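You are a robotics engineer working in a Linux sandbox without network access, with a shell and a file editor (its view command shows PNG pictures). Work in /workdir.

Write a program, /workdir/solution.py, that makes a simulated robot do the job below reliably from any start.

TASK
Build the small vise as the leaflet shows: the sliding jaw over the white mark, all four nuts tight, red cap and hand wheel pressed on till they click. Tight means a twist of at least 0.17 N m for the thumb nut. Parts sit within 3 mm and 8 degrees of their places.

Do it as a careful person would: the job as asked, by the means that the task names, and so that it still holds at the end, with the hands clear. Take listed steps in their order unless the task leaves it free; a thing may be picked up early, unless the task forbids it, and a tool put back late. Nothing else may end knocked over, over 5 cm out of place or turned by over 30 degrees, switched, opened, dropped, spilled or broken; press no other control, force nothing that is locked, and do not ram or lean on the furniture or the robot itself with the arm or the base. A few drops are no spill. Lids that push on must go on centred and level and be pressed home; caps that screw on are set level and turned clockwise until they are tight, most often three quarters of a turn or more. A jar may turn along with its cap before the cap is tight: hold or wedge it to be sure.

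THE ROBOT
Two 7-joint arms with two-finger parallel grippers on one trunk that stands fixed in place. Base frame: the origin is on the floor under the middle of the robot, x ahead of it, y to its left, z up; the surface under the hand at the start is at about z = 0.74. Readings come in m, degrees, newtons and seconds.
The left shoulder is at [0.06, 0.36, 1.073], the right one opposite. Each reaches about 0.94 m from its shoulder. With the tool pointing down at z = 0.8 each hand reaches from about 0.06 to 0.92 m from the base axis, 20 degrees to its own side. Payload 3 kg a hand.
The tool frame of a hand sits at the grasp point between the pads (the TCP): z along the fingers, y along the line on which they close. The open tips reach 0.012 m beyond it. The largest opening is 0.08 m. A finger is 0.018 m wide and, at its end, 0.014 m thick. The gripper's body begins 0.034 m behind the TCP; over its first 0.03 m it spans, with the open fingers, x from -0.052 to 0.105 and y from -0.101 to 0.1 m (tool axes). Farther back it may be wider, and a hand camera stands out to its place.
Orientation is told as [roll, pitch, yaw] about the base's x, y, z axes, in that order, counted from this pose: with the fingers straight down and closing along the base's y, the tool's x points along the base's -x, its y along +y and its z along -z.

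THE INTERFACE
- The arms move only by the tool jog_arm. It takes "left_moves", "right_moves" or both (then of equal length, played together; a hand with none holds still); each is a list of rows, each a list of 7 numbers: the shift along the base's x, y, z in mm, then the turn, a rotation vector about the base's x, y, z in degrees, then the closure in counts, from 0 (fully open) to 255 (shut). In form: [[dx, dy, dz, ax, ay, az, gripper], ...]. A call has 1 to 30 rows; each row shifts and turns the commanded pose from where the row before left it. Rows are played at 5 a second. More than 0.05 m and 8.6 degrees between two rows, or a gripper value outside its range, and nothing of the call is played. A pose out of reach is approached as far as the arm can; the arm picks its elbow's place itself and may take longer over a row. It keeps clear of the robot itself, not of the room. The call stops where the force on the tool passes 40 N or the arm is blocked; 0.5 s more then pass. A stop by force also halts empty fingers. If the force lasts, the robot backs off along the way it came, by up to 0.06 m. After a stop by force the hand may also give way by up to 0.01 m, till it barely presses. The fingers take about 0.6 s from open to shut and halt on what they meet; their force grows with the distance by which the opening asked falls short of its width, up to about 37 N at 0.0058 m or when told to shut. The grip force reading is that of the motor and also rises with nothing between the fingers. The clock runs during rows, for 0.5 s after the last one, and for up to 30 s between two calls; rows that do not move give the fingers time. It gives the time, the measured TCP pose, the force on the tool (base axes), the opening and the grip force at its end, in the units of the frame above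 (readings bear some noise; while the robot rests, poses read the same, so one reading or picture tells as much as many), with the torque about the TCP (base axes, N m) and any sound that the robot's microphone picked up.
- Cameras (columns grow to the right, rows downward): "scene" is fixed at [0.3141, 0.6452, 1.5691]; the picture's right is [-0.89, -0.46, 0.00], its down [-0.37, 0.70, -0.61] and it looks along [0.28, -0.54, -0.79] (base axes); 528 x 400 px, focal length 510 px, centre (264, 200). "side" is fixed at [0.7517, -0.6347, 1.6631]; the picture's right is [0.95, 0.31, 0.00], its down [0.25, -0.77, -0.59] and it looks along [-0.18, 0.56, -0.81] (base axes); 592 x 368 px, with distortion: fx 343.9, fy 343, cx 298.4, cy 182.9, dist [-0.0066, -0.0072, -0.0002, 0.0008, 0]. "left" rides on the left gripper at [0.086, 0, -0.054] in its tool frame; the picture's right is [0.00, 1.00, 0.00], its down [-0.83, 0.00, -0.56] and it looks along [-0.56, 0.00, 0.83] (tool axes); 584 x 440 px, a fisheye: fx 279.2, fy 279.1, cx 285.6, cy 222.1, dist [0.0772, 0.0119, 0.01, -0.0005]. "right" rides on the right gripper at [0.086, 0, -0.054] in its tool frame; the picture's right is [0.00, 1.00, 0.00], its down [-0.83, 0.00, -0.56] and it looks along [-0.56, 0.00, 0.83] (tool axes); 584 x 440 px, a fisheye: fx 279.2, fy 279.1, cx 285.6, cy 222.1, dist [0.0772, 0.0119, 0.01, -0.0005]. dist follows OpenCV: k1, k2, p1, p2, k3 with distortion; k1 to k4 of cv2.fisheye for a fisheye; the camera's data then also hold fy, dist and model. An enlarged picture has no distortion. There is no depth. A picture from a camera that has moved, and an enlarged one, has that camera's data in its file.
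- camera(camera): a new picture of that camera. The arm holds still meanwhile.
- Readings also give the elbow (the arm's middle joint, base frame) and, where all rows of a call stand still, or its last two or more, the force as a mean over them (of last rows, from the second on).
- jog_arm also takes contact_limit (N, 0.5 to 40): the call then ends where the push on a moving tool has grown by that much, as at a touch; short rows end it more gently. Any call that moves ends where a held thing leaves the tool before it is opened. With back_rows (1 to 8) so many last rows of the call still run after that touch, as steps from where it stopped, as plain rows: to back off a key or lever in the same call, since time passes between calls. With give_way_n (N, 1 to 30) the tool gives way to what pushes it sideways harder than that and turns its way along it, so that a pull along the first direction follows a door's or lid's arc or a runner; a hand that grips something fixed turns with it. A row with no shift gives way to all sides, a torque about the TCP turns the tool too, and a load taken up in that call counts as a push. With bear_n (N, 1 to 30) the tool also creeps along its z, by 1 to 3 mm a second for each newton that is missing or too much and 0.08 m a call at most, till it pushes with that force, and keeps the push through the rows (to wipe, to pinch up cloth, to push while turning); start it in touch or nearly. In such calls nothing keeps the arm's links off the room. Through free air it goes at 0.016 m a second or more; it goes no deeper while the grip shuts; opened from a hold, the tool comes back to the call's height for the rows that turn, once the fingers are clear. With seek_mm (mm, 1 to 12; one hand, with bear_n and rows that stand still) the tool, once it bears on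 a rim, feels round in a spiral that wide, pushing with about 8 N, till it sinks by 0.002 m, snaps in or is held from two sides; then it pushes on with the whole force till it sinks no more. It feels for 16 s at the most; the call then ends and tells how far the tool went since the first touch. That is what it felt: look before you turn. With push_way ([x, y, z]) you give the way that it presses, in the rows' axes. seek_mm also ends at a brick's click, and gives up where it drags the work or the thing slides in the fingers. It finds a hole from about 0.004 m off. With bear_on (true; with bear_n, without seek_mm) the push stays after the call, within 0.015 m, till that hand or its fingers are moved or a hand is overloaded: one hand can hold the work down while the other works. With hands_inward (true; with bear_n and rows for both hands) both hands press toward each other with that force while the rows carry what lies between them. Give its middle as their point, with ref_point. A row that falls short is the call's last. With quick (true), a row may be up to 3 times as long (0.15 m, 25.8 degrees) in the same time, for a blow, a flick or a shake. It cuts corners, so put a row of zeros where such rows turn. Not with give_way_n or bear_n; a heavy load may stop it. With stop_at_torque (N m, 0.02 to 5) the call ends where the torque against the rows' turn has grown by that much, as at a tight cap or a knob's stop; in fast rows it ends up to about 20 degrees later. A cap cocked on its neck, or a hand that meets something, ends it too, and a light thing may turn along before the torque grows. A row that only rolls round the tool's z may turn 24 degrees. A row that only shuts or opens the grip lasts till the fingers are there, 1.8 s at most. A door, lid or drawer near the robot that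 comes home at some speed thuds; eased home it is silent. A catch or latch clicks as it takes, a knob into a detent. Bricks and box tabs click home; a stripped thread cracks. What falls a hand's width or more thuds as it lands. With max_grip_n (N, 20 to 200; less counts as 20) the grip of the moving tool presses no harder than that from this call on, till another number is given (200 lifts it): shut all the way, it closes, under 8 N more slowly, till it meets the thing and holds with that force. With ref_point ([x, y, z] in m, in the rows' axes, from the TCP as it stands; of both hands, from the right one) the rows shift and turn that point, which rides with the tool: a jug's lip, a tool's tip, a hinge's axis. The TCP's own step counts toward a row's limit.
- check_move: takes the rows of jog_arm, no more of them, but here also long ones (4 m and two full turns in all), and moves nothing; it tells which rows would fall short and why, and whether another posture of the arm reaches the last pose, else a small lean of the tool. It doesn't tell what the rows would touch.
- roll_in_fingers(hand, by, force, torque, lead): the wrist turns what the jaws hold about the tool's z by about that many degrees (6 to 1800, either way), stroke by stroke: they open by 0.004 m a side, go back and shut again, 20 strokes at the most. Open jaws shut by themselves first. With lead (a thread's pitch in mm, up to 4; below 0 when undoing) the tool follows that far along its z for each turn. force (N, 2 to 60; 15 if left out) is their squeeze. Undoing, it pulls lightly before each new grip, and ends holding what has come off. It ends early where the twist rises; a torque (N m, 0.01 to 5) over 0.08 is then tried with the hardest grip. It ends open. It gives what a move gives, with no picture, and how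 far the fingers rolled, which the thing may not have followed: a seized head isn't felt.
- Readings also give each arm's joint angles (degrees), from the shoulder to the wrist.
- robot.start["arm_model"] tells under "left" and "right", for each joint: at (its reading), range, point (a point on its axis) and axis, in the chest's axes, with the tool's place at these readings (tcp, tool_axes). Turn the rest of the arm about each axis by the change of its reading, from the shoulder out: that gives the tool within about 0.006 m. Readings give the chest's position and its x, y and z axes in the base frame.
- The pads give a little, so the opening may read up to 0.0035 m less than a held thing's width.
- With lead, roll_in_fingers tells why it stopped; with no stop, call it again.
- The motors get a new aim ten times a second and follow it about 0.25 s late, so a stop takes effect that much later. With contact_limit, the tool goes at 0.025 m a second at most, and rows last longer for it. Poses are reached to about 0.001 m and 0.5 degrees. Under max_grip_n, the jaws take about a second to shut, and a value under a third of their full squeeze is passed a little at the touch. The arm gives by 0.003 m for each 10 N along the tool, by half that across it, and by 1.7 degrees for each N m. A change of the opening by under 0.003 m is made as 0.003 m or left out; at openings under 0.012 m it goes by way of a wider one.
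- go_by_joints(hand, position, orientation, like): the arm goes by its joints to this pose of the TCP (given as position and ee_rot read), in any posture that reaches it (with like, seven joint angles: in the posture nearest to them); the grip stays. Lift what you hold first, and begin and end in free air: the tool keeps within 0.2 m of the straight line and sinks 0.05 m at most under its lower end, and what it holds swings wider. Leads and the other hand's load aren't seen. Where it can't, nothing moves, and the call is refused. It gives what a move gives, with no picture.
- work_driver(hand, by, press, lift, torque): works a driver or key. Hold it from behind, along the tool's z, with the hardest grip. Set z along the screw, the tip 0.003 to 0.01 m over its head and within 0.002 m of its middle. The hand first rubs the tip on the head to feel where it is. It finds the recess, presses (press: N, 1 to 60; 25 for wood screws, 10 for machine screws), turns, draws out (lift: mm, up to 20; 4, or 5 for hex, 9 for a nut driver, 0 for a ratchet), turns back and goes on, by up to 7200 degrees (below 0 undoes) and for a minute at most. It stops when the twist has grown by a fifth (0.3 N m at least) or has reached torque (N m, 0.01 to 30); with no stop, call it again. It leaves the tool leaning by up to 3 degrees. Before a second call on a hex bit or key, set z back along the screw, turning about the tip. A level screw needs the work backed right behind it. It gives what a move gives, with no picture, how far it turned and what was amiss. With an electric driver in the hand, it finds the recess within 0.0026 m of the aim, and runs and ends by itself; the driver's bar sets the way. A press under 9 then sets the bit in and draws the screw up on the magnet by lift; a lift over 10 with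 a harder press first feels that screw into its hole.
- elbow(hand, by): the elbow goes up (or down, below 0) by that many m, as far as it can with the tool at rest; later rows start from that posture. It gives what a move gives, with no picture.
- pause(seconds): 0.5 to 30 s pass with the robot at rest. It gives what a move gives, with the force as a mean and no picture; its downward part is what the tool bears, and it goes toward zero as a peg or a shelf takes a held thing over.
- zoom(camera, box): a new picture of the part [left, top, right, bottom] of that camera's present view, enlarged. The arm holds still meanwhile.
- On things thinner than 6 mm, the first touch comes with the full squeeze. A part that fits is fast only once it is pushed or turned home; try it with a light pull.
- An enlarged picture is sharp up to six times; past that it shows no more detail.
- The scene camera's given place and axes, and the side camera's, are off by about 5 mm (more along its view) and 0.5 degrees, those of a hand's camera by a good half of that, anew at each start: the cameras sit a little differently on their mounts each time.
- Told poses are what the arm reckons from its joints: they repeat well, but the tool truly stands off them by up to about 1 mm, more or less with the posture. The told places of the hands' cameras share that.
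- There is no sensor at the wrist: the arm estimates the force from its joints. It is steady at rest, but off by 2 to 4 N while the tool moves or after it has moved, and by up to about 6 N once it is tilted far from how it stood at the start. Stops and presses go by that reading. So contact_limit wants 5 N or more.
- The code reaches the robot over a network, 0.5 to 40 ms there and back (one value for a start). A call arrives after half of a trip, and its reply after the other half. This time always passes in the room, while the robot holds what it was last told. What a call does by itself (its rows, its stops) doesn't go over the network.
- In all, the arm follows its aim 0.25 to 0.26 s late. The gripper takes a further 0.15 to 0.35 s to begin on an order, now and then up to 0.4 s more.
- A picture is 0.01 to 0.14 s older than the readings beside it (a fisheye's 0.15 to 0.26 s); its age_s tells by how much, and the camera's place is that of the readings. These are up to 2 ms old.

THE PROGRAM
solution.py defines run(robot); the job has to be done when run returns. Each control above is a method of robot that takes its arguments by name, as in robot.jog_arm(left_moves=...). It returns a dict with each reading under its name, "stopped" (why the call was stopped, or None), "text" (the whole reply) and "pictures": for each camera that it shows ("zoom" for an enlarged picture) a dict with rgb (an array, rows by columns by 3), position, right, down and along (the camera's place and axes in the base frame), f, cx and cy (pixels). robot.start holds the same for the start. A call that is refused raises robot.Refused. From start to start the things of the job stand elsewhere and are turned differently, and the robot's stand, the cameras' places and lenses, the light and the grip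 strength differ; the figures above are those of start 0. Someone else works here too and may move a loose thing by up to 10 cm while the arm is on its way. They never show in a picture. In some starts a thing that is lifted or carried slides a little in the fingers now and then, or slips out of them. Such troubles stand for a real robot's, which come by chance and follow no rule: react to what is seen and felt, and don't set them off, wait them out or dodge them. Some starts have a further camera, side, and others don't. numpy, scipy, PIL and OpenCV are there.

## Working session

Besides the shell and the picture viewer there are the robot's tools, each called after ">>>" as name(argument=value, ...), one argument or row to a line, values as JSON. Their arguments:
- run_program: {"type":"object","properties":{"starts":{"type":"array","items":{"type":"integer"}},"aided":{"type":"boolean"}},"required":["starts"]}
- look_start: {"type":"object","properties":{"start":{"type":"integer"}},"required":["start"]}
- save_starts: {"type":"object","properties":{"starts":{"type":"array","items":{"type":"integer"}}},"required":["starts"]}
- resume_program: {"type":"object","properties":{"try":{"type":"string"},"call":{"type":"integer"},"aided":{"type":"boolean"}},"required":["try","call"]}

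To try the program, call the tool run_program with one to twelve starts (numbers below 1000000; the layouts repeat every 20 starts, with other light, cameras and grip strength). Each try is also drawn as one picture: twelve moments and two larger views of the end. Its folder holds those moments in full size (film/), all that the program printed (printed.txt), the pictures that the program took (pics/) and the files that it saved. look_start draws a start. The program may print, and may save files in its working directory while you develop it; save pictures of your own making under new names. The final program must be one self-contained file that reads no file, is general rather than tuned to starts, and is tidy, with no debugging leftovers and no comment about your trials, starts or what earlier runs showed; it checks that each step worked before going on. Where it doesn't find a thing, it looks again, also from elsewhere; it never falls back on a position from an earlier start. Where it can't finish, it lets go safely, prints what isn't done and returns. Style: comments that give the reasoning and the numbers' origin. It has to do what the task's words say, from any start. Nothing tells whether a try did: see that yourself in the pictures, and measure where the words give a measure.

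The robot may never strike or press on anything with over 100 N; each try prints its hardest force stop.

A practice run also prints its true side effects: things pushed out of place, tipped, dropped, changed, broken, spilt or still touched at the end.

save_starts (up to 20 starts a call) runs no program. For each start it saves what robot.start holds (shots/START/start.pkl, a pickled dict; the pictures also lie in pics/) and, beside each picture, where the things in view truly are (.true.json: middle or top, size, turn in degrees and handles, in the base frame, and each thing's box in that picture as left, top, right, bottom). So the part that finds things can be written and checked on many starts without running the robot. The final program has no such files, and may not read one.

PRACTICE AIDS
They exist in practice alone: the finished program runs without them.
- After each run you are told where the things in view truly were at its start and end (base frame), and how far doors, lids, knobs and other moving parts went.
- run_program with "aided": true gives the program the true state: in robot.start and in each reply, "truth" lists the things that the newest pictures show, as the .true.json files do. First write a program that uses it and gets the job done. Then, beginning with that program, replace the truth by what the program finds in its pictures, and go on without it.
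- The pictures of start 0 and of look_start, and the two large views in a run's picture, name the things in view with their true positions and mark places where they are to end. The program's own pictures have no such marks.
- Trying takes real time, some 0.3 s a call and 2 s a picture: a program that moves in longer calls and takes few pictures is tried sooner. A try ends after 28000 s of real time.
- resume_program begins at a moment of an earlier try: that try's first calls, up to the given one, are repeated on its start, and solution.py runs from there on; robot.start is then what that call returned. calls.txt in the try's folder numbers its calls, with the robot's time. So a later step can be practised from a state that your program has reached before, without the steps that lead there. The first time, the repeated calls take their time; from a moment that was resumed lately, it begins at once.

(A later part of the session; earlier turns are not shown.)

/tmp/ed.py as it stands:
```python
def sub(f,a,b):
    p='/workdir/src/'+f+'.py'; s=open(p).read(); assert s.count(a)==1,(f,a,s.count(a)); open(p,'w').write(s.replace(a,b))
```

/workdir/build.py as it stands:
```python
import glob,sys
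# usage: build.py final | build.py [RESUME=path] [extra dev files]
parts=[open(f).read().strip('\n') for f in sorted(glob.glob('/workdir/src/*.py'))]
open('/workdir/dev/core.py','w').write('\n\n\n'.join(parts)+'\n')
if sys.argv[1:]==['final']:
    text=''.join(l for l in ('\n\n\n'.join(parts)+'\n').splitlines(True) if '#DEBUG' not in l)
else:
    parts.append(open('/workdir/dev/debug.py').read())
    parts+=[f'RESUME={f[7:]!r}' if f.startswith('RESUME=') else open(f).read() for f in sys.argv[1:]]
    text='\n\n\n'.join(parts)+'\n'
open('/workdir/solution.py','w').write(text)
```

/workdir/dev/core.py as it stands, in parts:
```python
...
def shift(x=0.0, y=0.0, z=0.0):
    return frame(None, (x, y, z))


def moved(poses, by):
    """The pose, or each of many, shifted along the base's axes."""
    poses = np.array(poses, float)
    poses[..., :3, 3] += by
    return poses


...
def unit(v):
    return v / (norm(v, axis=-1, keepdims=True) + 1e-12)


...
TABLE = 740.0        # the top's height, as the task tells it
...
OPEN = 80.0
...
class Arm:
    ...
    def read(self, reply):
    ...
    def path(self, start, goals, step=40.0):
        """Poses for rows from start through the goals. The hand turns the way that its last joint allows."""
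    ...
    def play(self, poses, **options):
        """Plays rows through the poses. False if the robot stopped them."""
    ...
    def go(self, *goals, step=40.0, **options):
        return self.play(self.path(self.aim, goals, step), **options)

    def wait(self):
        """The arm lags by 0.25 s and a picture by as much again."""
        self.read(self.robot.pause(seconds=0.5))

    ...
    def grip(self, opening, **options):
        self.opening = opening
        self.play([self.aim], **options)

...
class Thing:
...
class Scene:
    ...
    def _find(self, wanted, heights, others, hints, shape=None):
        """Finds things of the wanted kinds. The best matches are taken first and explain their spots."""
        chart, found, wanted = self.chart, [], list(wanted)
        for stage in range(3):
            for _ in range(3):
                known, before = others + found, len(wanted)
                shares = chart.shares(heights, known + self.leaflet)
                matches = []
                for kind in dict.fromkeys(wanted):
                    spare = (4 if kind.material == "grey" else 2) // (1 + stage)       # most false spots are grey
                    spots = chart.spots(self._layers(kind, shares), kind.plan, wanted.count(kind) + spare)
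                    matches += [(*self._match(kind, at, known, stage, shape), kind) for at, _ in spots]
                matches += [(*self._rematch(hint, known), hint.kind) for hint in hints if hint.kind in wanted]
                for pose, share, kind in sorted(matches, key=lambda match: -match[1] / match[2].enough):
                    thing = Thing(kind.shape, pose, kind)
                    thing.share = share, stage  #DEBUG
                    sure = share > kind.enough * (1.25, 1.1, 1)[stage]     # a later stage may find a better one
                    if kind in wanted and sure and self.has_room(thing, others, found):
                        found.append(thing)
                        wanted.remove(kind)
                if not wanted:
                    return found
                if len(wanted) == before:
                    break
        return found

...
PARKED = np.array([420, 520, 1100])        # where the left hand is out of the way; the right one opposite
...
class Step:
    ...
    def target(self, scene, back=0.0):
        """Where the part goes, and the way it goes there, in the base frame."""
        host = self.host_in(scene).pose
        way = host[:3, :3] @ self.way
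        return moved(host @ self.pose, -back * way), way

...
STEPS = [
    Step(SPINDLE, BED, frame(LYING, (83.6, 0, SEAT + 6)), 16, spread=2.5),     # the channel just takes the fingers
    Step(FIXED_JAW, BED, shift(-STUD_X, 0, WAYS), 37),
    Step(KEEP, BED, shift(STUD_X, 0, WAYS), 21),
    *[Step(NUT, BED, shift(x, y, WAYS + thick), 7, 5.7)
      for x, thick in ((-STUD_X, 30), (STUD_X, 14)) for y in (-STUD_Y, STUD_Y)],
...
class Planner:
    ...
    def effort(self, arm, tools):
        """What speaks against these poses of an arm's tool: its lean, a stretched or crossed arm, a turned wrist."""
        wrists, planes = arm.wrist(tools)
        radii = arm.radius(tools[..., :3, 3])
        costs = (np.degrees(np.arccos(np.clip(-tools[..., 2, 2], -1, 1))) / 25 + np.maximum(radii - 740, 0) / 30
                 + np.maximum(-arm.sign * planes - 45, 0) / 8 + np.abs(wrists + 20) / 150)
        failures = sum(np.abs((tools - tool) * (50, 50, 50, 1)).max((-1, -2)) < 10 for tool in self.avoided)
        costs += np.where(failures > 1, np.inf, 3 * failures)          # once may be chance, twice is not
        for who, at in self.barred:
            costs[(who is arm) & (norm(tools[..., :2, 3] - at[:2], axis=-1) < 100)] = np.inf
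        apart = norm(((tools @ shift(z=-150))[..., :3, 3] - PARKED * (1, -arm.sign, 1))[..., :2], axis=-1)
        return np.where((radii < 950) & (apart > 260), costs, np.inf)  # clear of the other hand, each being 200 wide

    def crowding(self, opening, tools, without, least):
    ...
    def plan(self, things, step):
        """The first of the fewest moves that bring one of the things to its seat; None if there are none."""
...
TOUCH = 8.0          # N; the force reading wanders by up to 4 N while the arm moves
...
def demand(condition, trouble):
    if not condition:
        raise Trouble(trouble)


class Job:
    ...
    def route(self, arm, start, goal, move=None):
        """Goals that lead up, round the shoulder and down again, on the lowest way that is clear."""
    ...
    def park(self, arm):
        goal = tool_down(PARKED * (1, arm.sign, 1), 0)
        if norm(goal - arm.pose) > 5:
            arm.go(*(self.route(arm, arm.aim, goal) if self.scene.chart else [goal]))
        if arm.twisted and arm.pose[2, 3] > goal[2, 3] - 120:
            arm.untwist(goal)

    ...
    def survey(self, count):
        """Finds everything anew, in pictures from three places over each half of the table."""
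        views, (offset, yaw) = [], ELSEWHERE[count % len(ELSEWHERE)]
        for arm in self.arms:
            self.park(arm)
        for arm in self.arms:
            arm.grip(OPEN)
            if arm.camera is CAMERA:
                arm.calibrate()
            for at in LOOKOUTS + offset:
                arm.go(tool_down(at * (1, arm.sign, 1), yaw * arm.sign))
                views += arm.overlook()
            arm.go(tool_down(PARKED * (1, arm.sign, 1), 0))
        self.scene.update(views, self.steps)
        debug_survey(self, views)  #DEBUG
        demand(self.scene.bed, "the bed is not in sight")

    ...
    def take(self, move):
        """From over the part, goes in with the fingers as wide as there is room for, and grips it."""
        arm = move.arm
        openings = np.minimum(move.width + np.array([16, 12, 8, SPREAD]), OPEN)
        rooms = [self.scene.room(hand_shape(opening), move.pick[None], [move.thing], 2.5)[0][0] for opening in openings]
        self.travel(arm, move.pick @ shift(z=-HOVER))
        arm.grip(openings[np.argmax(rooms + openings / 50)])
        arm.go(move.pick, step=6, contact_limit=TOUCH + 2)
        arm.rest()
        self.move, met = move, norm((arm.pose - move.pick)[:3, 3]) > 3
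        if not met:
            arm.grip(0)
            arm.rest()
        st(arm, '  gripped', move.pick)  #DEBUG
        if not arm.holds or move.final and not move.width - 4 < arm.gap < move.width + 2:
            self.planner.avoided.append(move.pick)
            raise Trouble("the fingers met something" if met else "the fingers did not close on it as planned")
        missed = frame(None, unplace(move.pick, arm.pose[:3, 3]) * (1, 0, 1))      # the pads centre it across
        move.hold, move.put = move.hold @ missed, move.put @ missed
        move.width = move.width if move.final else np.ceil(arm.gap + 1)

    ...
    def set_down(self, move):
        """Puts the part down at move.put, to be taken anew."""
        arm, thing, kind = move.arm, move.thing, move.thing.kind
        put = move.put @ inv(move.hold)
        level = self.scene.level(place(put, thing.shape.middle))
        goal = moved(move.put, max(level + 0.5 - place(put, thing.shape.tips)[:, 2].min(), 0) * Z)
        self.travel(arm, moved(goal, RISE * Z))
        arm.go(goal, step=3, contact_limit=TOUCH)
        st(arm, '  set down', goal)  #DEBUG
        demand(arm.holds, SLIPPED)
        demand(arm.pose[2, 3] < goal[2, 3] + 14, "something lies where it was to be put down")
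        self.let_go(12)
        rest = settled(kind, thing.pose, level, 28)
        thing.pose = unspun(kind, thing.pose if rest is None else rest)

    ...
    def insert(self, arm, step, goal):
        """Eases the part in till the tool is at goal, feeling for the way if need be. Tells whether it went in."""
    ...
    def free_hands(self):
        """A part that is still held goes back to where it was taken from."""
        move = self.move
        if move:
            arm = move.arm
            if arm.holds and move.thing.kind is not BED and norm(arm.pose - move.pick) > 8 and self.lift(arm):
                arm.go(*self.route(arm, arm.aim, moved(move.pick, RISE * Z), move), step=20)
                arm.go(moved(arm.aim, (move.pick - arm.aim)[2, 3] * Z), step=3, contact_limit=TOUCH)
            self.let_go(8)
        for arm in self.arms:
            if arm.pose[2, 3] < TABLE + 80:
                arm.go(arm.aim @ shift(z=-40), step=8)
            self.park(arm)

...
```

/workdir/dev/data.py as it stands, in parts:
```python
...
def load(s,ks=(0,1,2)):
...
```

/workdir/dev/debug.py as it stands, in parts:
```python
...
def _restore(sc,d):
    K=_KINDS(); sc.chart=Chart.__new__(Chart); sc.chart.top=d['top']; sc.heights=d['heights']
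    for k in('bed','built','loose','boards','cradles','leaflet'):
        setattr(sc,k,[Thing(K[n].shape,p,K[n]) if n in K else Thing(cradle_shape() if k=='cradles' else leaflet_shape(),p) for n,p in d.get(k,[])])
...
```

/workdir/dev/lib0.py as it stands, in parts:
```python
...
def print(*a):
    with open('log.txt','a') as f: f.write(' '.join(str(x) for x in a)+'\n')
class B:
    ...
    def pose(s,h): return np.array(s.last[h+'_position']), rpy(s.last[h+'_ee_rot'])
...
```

```bash
cd /workdir; cat > /tmp/e1.py <<'EOF'
import sys; sys.path.insert(0,'/tmp')
from ed import sub
sub('40_arm','''    def wait(self):
''','''    def ease(self, goal, contact_limit):
        """Shifts to goal ever more slowly (15 mm/s with 25 mm to go, 6 with 4 to go): fingers, steel and table
        hardly give, so the blow of a touch grows with its speed, and no limit on the force is quick enough."""
        way = (self.aim - goal)[:3, 3]
        count = int(3.3 * np.sqrt(norm(way))) + 1
        return self.play([moved(goal, (k / count) ** 2 * way) for k in range(count)][::-1], contact_limit=contact_limit)

    def wait(self):
''')
sub('70_job',"arm.go(move.pick, step=6, contact_limit=TOUCH + 2)","arm.ease(move.pick, TOUCH + 2)")
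sub('70_job',"arm.go(goal, step=3, contact_limit=TOUCH)","arm.ease(goal, TOUCH)")
sub('70_job',"arm.go(moved(arm.aim, (move.pick - arm.aim)[2, 3] * Z), step=3, contact_limit=TOUCH)","arm.ease(moved(arm.aim, (move.pick - arm.aim)[2, 3] * Z), TOUCH)")
sub('70_job','''        if norm(goal - arm.pose) > 5:
            arm.go(*(self.route(arm, arm.aim, goal) if self.scene.chart else [goal]))
''','''        for _ in range(3):
            if norm(goal - arm.pose) < 5 or arm.go(*(self.route(arm, arm.aim, goal) if self.scene.chart else [goal])):
                break
            # Where that way is barred, the hand first feels its way straight toward the goal for a bit.
            arm.go(moved(arm.aim, 60 * unit((goal - arm.aim)[:3, 3])), step=3, contact_limit=TOUCH + 2)
''')
sub('70_job','''            self.park(arm)
        for arm in self.arms:
            arm.grip(OPEN)
''','''            self.park(arm)
        demand(all(arm.pose[2, 3] > TABLE + 150 for arm in self.arms), "a hand does not get clear of the table")
        for arm in self.arms:
            arm.grip(OPEN)
''')
sub('60_plan','''        apart = norm(((tools @ shift(z=-150))[..., :3, 3] - PARKED * (1, -arm.sign, 1))[..., :2], axis=-1)
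        return np.where((radii < 950) & (apart > 260), costs, np.inf)  # clear of the other hand, each being 200 wide
''','''        # The hand has to stay clear of the other hand and of that one's shoulder; each is some 200 wide.
        apart = np.minimum(*[norm(((tools @ shift(z=-150))[..., :3, 3] - at)[..., :2], axis=-1)
                             for at in (PARKED * (1, -arm.sign, 1), arm.shoulder * (1, -1, 1))])
        return np.where((radii < 950) & (apart > 260), costs, np.inf)
''')
EOF
cp dev/core.py /tmp/core_old.py; python /tmp/e1.py && python build.py final && python /tmp/lint.py; cp solution.py /tmp/final_new.py; cp final_032.py solution.py; diff /tmp/core_old.py dev/core.py | head -80
for L in $(seq 0 19); do for d in runs/02[4-6]_start$L runs/026_start$((L+20)); do [ -d $d ] && ls $d/state*.pkl 2>/dev/null | sort -t e -k2 -V | head -1; done | tail -1; done
```

```text
unused local search {'score'}
unused def run
undefined set()
2075 lines; >120: 0 >130: 0 max 120
432 # The materials' hues as log(red / green), log(blue / green), measured against the hand's own grey.
497         light = np.log((cv2.GaussianBlur(np.float32(self.rgb), (0, 0), 1.2) + 4) / np.float32(self.grey + 4))
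778a779,785
>     def ease(self, goal, contact_limit):
>         """Shifts to goal ever more slowly (15 mm/s with 25 mm to go, 6 with 4 to go): fingers, steel and table
>         hardly give, so the blow of a touch grows with its speed, and no limit on the force is quick enough."""
>         way = (self.aim - goal)[:3, 3]
>         count = int(3.3 * np.sqrt(norm(way))) + 1
>         return self.play([moved(goal, (k / count) ** 2 * way) for k in range(count)][::-1], contact_limit=contact_limit)
> 
1378,1379c1385,1388
<         apart = norm(((tools @ shift(z=-150))[..., :3, 3] - PARKED * (1, -arm.sign, 1))[..., :2], axis=-1)
<         return np.where((radii < 950) & (apart > 260), costs, np.inf)  # clear of the other hand, each being 200 wide
---
>         # The hand has to stay clear of the other hand and of that one's shoulder; each is some 200 wide.
>         apart = np.minimum(*[norm(((tools @ shift(z=-150))[..., :3, 3] - at)[..., :2], axis=-1)
>                              for at in (PARKED * (1, -arm.sign, 1), arm.shoulder * (1, -1, 1))])
>         return np.where((radii < 950) & (apart > 260), costs, np.inf)
1677,1678c1686,1690
<         if norm(goal - arm.pose) > 5:
<             arm.go(*(self.route(arm, arm.aim, goal) if self.scene.chart else [goal]))
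---
>         for _ in range(3):
>             if norm(goal - arm.pose) < 5 or arm.go(*(self.route(arm, arm.aim, goal) if self.scene.chart else [goal])):
>                 break
>             # Where that way is barred, the hand first feels its way straight toward the goal for a bit.
>             arm.go(moved(arm.aim, 60 * unit((goal - arm.aim)[:3, 3])), step=3, contact_limit=TOUCH + 2)
1688a1701
>         demand(all(arm.pose[2, 3] > TABLE + 150 for arm in self.arms), "a hand does not get clear of the table")
1792c1805
<         arm.go(move.pick, step=6, contact_limit=TOUCH + 2)
---
>         arm.ease(move.pick, TOUCH + 2)
1827c1840
<         arm.go(goal, step=3, contact_limit=TOUCH)
---
>         arm.ease(goal, TOUCH)
2057c2070
<                 arm.go(moved(arm.aim, (move.pick - arm.aim)[2, 3] * Z), step=3, contact_limit=TOUCH)
---
>                 arm.ease(moved(arm.aim, (move.pick - arm.aim)[2, 3] * Z), TOUCH)
runs/025_start0/state153.pkl
runs/026_start21/state70.pkl
runs/026_start22/state90.pkl
runs/026_start23/state89.pkl
runs/026_start24/state153.pkl
runs/026_start25/state90.pkl
runs/026_start26/state90.pkl
runs/025_start7/state282.pkl
runs/026_start28/state218.pkl
runs/026_start29/state90.pkl
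runs/026_start30/state278.pkl
runs/025_start11/state90.pkl
runs/025_start12/state89.pkl
runs/025_start13/state85.pkl
runs/026_start34/state218.pkl
runs/026_start15/state90.pkl
runs/025_start16/state89.pkl
runs/026_start17/state86.pkl
runs/025_start18/state89.pkl
runs/025_start19/state90.pkl
```

```bash
cd /workdir; cat > dev/reg2.py <<'EOF'
import sys,os,pickle,glob
os.environ['OMP_NUM_THREADS']='1'
exec(open(sys.argv[1]).read())
exec(open('/workdir/dev/debug.py').read())
def log(*a): pass
class FakeRobot:
    def __init__(s,d):
        s.start=dict(d['start']); s.start['pictures']=pickle.load(open('/workdir/shots/0/start.pkl','rb'))['pictures']; s.n=0
dirs='025_start0 026_start21 026_start22 026_start23 026_start24 026_start25 026_start26 025_start7 026_start28 026_start29 026_start30 025_start11 025_start12 025_start13 026_start34 026_start15 025_start16 026_start17 025_start18 025_start19'.split()
for dd in dirs:
    f=min(glob.glob(f'runs/{dd}/state*.pkl'),key=lambda f:int(f.split('state')[1][:-4]))
    d=pickle.load(open(f,'rb')); job=Job(FakeRobot(d)); sc=job.scene; _restore(sc,d)
    for st in STEPS[len(sc.built):]:
        xs=[x for x in sc.loose if x.kind is st.kind]
        if not xs: print(dd,st.kind.name,'absent'); sc.built.append(Thing(st.kind.shape,st.target(sc)[0],st.kind)); continue
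        m=job.planner.plan(xs,st)
        x=m.thing if m else xs[0]
        print(dd,st.kind.name,m and (m.arm.side,m.final,round(float(m.cost),1),np.round(x.middle).tolist()),flush=True)
        sc.loose.remove(x); x.pose=st.target(sc)[0]; sc.built.append(x)
EOF
(timeout 560 python dev/reg2.py /tmp/core_old.py > /tmp/reg_old.txt 2>&1 & timeout 560 python dev/reg2.py dev/core.py > /tmp/reg_new.txt 2>&1; wait); wc -l /tmp/reg_*.txt; diff /tmp/reg_old.txt /tmp/reg_new.txt; grep -c None /tmp/reg_old.txt /tmp/reg_new.txt
```

```text
  241 /tmp/reg_new.txt
  241 /tmp/reg_old.txt
  482 total
67c67
< 026_start25 nut ('left', False, 23.8, [292.0, -304.0, 749.0])
---
> 026_start25 nut ('left', False, 24.5, [292.0, -304.0, 749.0])
98c98
< 026_start28 fixed jaw ('right', True, 5.6, [334.0, 220.0, 765.0])
---
> 026_start28 fixed jaw None
211c211
< 026_start17 nut ('left', True, 10.5, [305.0, -237.0, 751.0])
---
> 026_start17 nut ('right', False, 10.3, [305.0, -237.0, 751.0])
/tmp/reg_old.txt:7
/tmp/reg_new.txt:8
```

```bash
cd /workdir; grep None /tmp/reg_new.txt; for r in 026_start28 025_start8 024_start8; do echo == $r; grep -h "^ move\|TROUBLE\|^STEP\|meet the" runs/$r/log.txt | cut -c1-200 | head -14; done; cat runs/032_start68/printed.txt runs/027_start48/printed.txt
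```

```text
026_start21 nut None
026_start21 nut None
026_start22 cap None
026_start28 fixed jaw None
026_start28 nut None
026_start30 keep None
025_start13 nut None
025_start18 nut None
== 026_start28
STEP 0 spindle call 0 real 0 sim 0
 move right bed REGRASP cost 1.2 w 20 hold [  0. -32.  32.] pick [ 539.46 -149.7   772.09] 0 put [ 514.46 -149.7   772.09] 0
 move right bed REGRASP cost 1.2 w 20 hold [  0. -32.  32.] pick [ 524.82 -150.11  772.18] 0 put [ 499.82 -150.11  772.18] 0
 move right spindle final cost 4.5 w 12 hold [  0.   3. -55.] pick [576.51 103.57 769.35] 0 put [ 536.66 -119.03  779.01] 0
STEP 1 fixed jaw call 218 real 516 sim 273
 move right fixed jaw final cost 5.6 w 34 hold [ 1.  0. 24.] pick [326.17 223.28 770.45] 32 put [ 426.33 -124.69  805.98] 0
STEP 2 keep call 252 real 574 sim 337
 move right keep final cost 3.1 w 32 hold [ 0.   0.  13.5] pick [634.39  65.14 753.24] 0 put [ 593.18 -116.41  795.69] 0
STEP 3 nut call 279 real 618 sim 375
 move right nut final cost 0.5 w 24 hold [ 0.   0.  13.6] pick [ 441.85 -479.77  769.6 ] 0 put [ 426.01 -151.22  831.67] 0
STEP 4 nut call 320 real 844 sim 582
 move right nut final cost 3.0 w 24 hold [ 0.   0.  13.6] pick [ 357.35 -491.38  753.67] 0 put [423.75 -98.64 831.49] 0
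TROUBLE nut it has slipped from the fingers call 332
STEP 4 nut call 332 real 864 sim 604
== 025_start8
STEP 0 spindle call 0 real 0 sim 0
 move right bed REGRASP cost 1.2 w 20 hold [  0. -32.  32.] pick [ 539.53 -150.22  772.15] 0 put [ 514.53 -150.22  772.15] 0
 move right bed REGRASP cost 1.2 w 20 hold [  0. -32.  32.] pick [ 523.78 -150.19  772.38] 0 put [ 498.78 -150.19  772.38] 0
 move right spindle final cost 4.7 w 12 hold [  0.   3. -55.] pick [575.93 103.09 769.01] 0 put [ 534.59 -118.41  778.46] 0
STEP 1 fixed jaw call 214 real 473 sim 249
 move right fixed jaw final cost 5.6 w 34 hold [ 1.  0. 24.] pick [327.14 222.59 770.48] 32 put [ 424.5  -124.88  805.86] 0
   # 223 jog_arm right hand out of reach, approached as far as the arm can: row 17 (row 17: the arm would meet the other arm; short by 0.003 m and 6.0 degrees) [-15.0, -28.5, -8.1, 142.6, -4.2, 65.7, 
TROUBLE fixed jaw the arm was stopped on its way call 223
STEP 1 fixed jaw call 223 real 488 sim 266
   # 224 jog_arm right hand out of reach, approached as far as the arm can: row 1 (row 1: the arm would meet the other arm; short by 0.021 m and 0.0 degrees) [-15.0, -28.5, -8.1, 142.6, -4.2, 65.7, -2
   # 225 jog_arm right hand out of reach, approached as far as the arm can: row 1 (row 1: the arm would meet the other arm; short by 0.021 m and 0.0 degrees) [-15.0, -28.5, -8.1, 142.6, -4.2, 65.7, -2
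 move left fixed jaw REGRASP cost 3.4 w 52.0 hold [ 9.52  3.98 22.28] pick [335.43 223.52 773.2 ] 25 put [ 491.73 -256.4   772.45] 25
 move right fixed jaw final cost 0.7 w 34 hold [ 1.  0. 24.] pick [ 494.58 -263.59  764.53] 0 put [ 423.2  -124.27  806.61] 0
STEP 2 keep call 327 real 641 sim 403
== 024_start8
STEP 0 spindle call 0 real 0 sim 0
 move right spindle final cost 4.8 w 12 hold [  0.   3. -55.] pick [578.74 102.35 769.04] 0 put [ 564.59 -115.25  778.41] 0
STEP 1 fixed jaw call 86 real 404 sim 107
 move right fixed jaw final cost 5.2 w 34 hold [ 1.  0. 24.] pick [327.54 222.3  770.4 ] 31 put [ 454.44 -128.32  806.1 ] 0
STEP 2 keep call 117 real 469 sim 158
 move right keep final cost 2.2 w 32 hold [ 0.   0.  13.5] pick [635.19  63.93 753.45] 0 put [ 620.63 -110.54  795.54] 0
STEP 3 nut call 144 real 521 sim 196
 move right nut final cost 0.7 w 24 hold [ 0.   0.  13.6] pick [ 441.58 -480.65  769.67] 0 put [ 455.65 -154.86  831.47] 0
STEP 4 nut call 185 real 807 sim 418
 move right nut final cost 2.5 w 24 hold [ 0.   0.  13.6] pick [ 357.02 -492.01  753.7 ] 0 put [ 450.7  -102.41  831.2 ] 0
STEP 5 nut call 228 real 1087 sim 687
 move right nut REGRASP cost 25.8 w 24 hold [ 0.   -2.39 -1.58] pick [ 478.85 -556.11  756.59] 20 put [344.44 -94.44 756.3 ] 50
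 move right nut final cost 0.6 w 24 hold [ 0.   0.  13.6] pick [331.28 -88.06 753.72] 0 put [ 623.16 -136.2   815.81] 0
STEP 6 nut call 295 real 1523 sim 962
nut: it is no longer where it was seen
The vise is built.
nut: it is no longer where it was seen
sliding jaw: the fingers did not close on it as planned
The vise is built.
```

```bash
cd /workdir; cat > /tmp/e2.py <<'EOF'
import sys; sys.path.insert(0,'/tmp')
from ed import sub
sub('60_plan','''        # The hand has to stay clear of the other hand and of that one's shoulder; each is some 200 wide.
        apart = np.minimum(*[norm(((tools @ shift(z=-150))[..., :3, 3] - at)[..., :2], axis=-1)
                             for at in (PARKED * (1, -arm.sign, 1), arm.shoulder * (1, -1, 1))])
        return np.where((radii < 950) & (apart > 260), costs, np.inf)
''','''        # The hand has to stay clear of the other hand (each is 200 wide) and of the other arm's shoulder.
        hand, shoulder = [norm(((tools @ shift(z=-150))[..., :3, 3] - at)[..., :2], axis=-1)
                          for at in (PARKED * (1, -arm.sign, 1), arm.shoulder * (1, -1, 1))]
        return np.where((radii < 950) & (hand > 260) & (shoulder > 220), costs, np.inf)
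''')
EOF
python /tmp/e2.py && python build.py final && python /tmp/lint.py; timeout 560 python dev/reg2.py dev/core.py > /tmp/reg_new.txt 2>&1; diff /tmp/reg_old.txt /tmp/reg_new.txt; cp solution.py final_041.py
```

```text
unused local search {'score'}
unused def run
undefined set()
2075 lines; >120: 0 >130: 0 max 120
432 # The materials' hues as log(red / green), log(blue / green), measured against the hand's own grey.
497         light = np.log((cv2.GaussianBlur(np.float32(self.rgb), (0, 0), 1.2) + 4) / np.float32(self.grey + 4))
98c98
< 026_start28 fixed jaw ('right', True, 5.6, [334.0, 220.0, 765.0])
---
> 026_start28 fixed jaw ('right', True, 6.4, [334.0, 220.0, 765.0])
211c211
< 026_start17 nut ('left', True, 10.5, [305.0, -237.0, 751.0])
---
> 026_start17 nut ('right', False, 10.3, [305.0, -237.0, 751.0])
```

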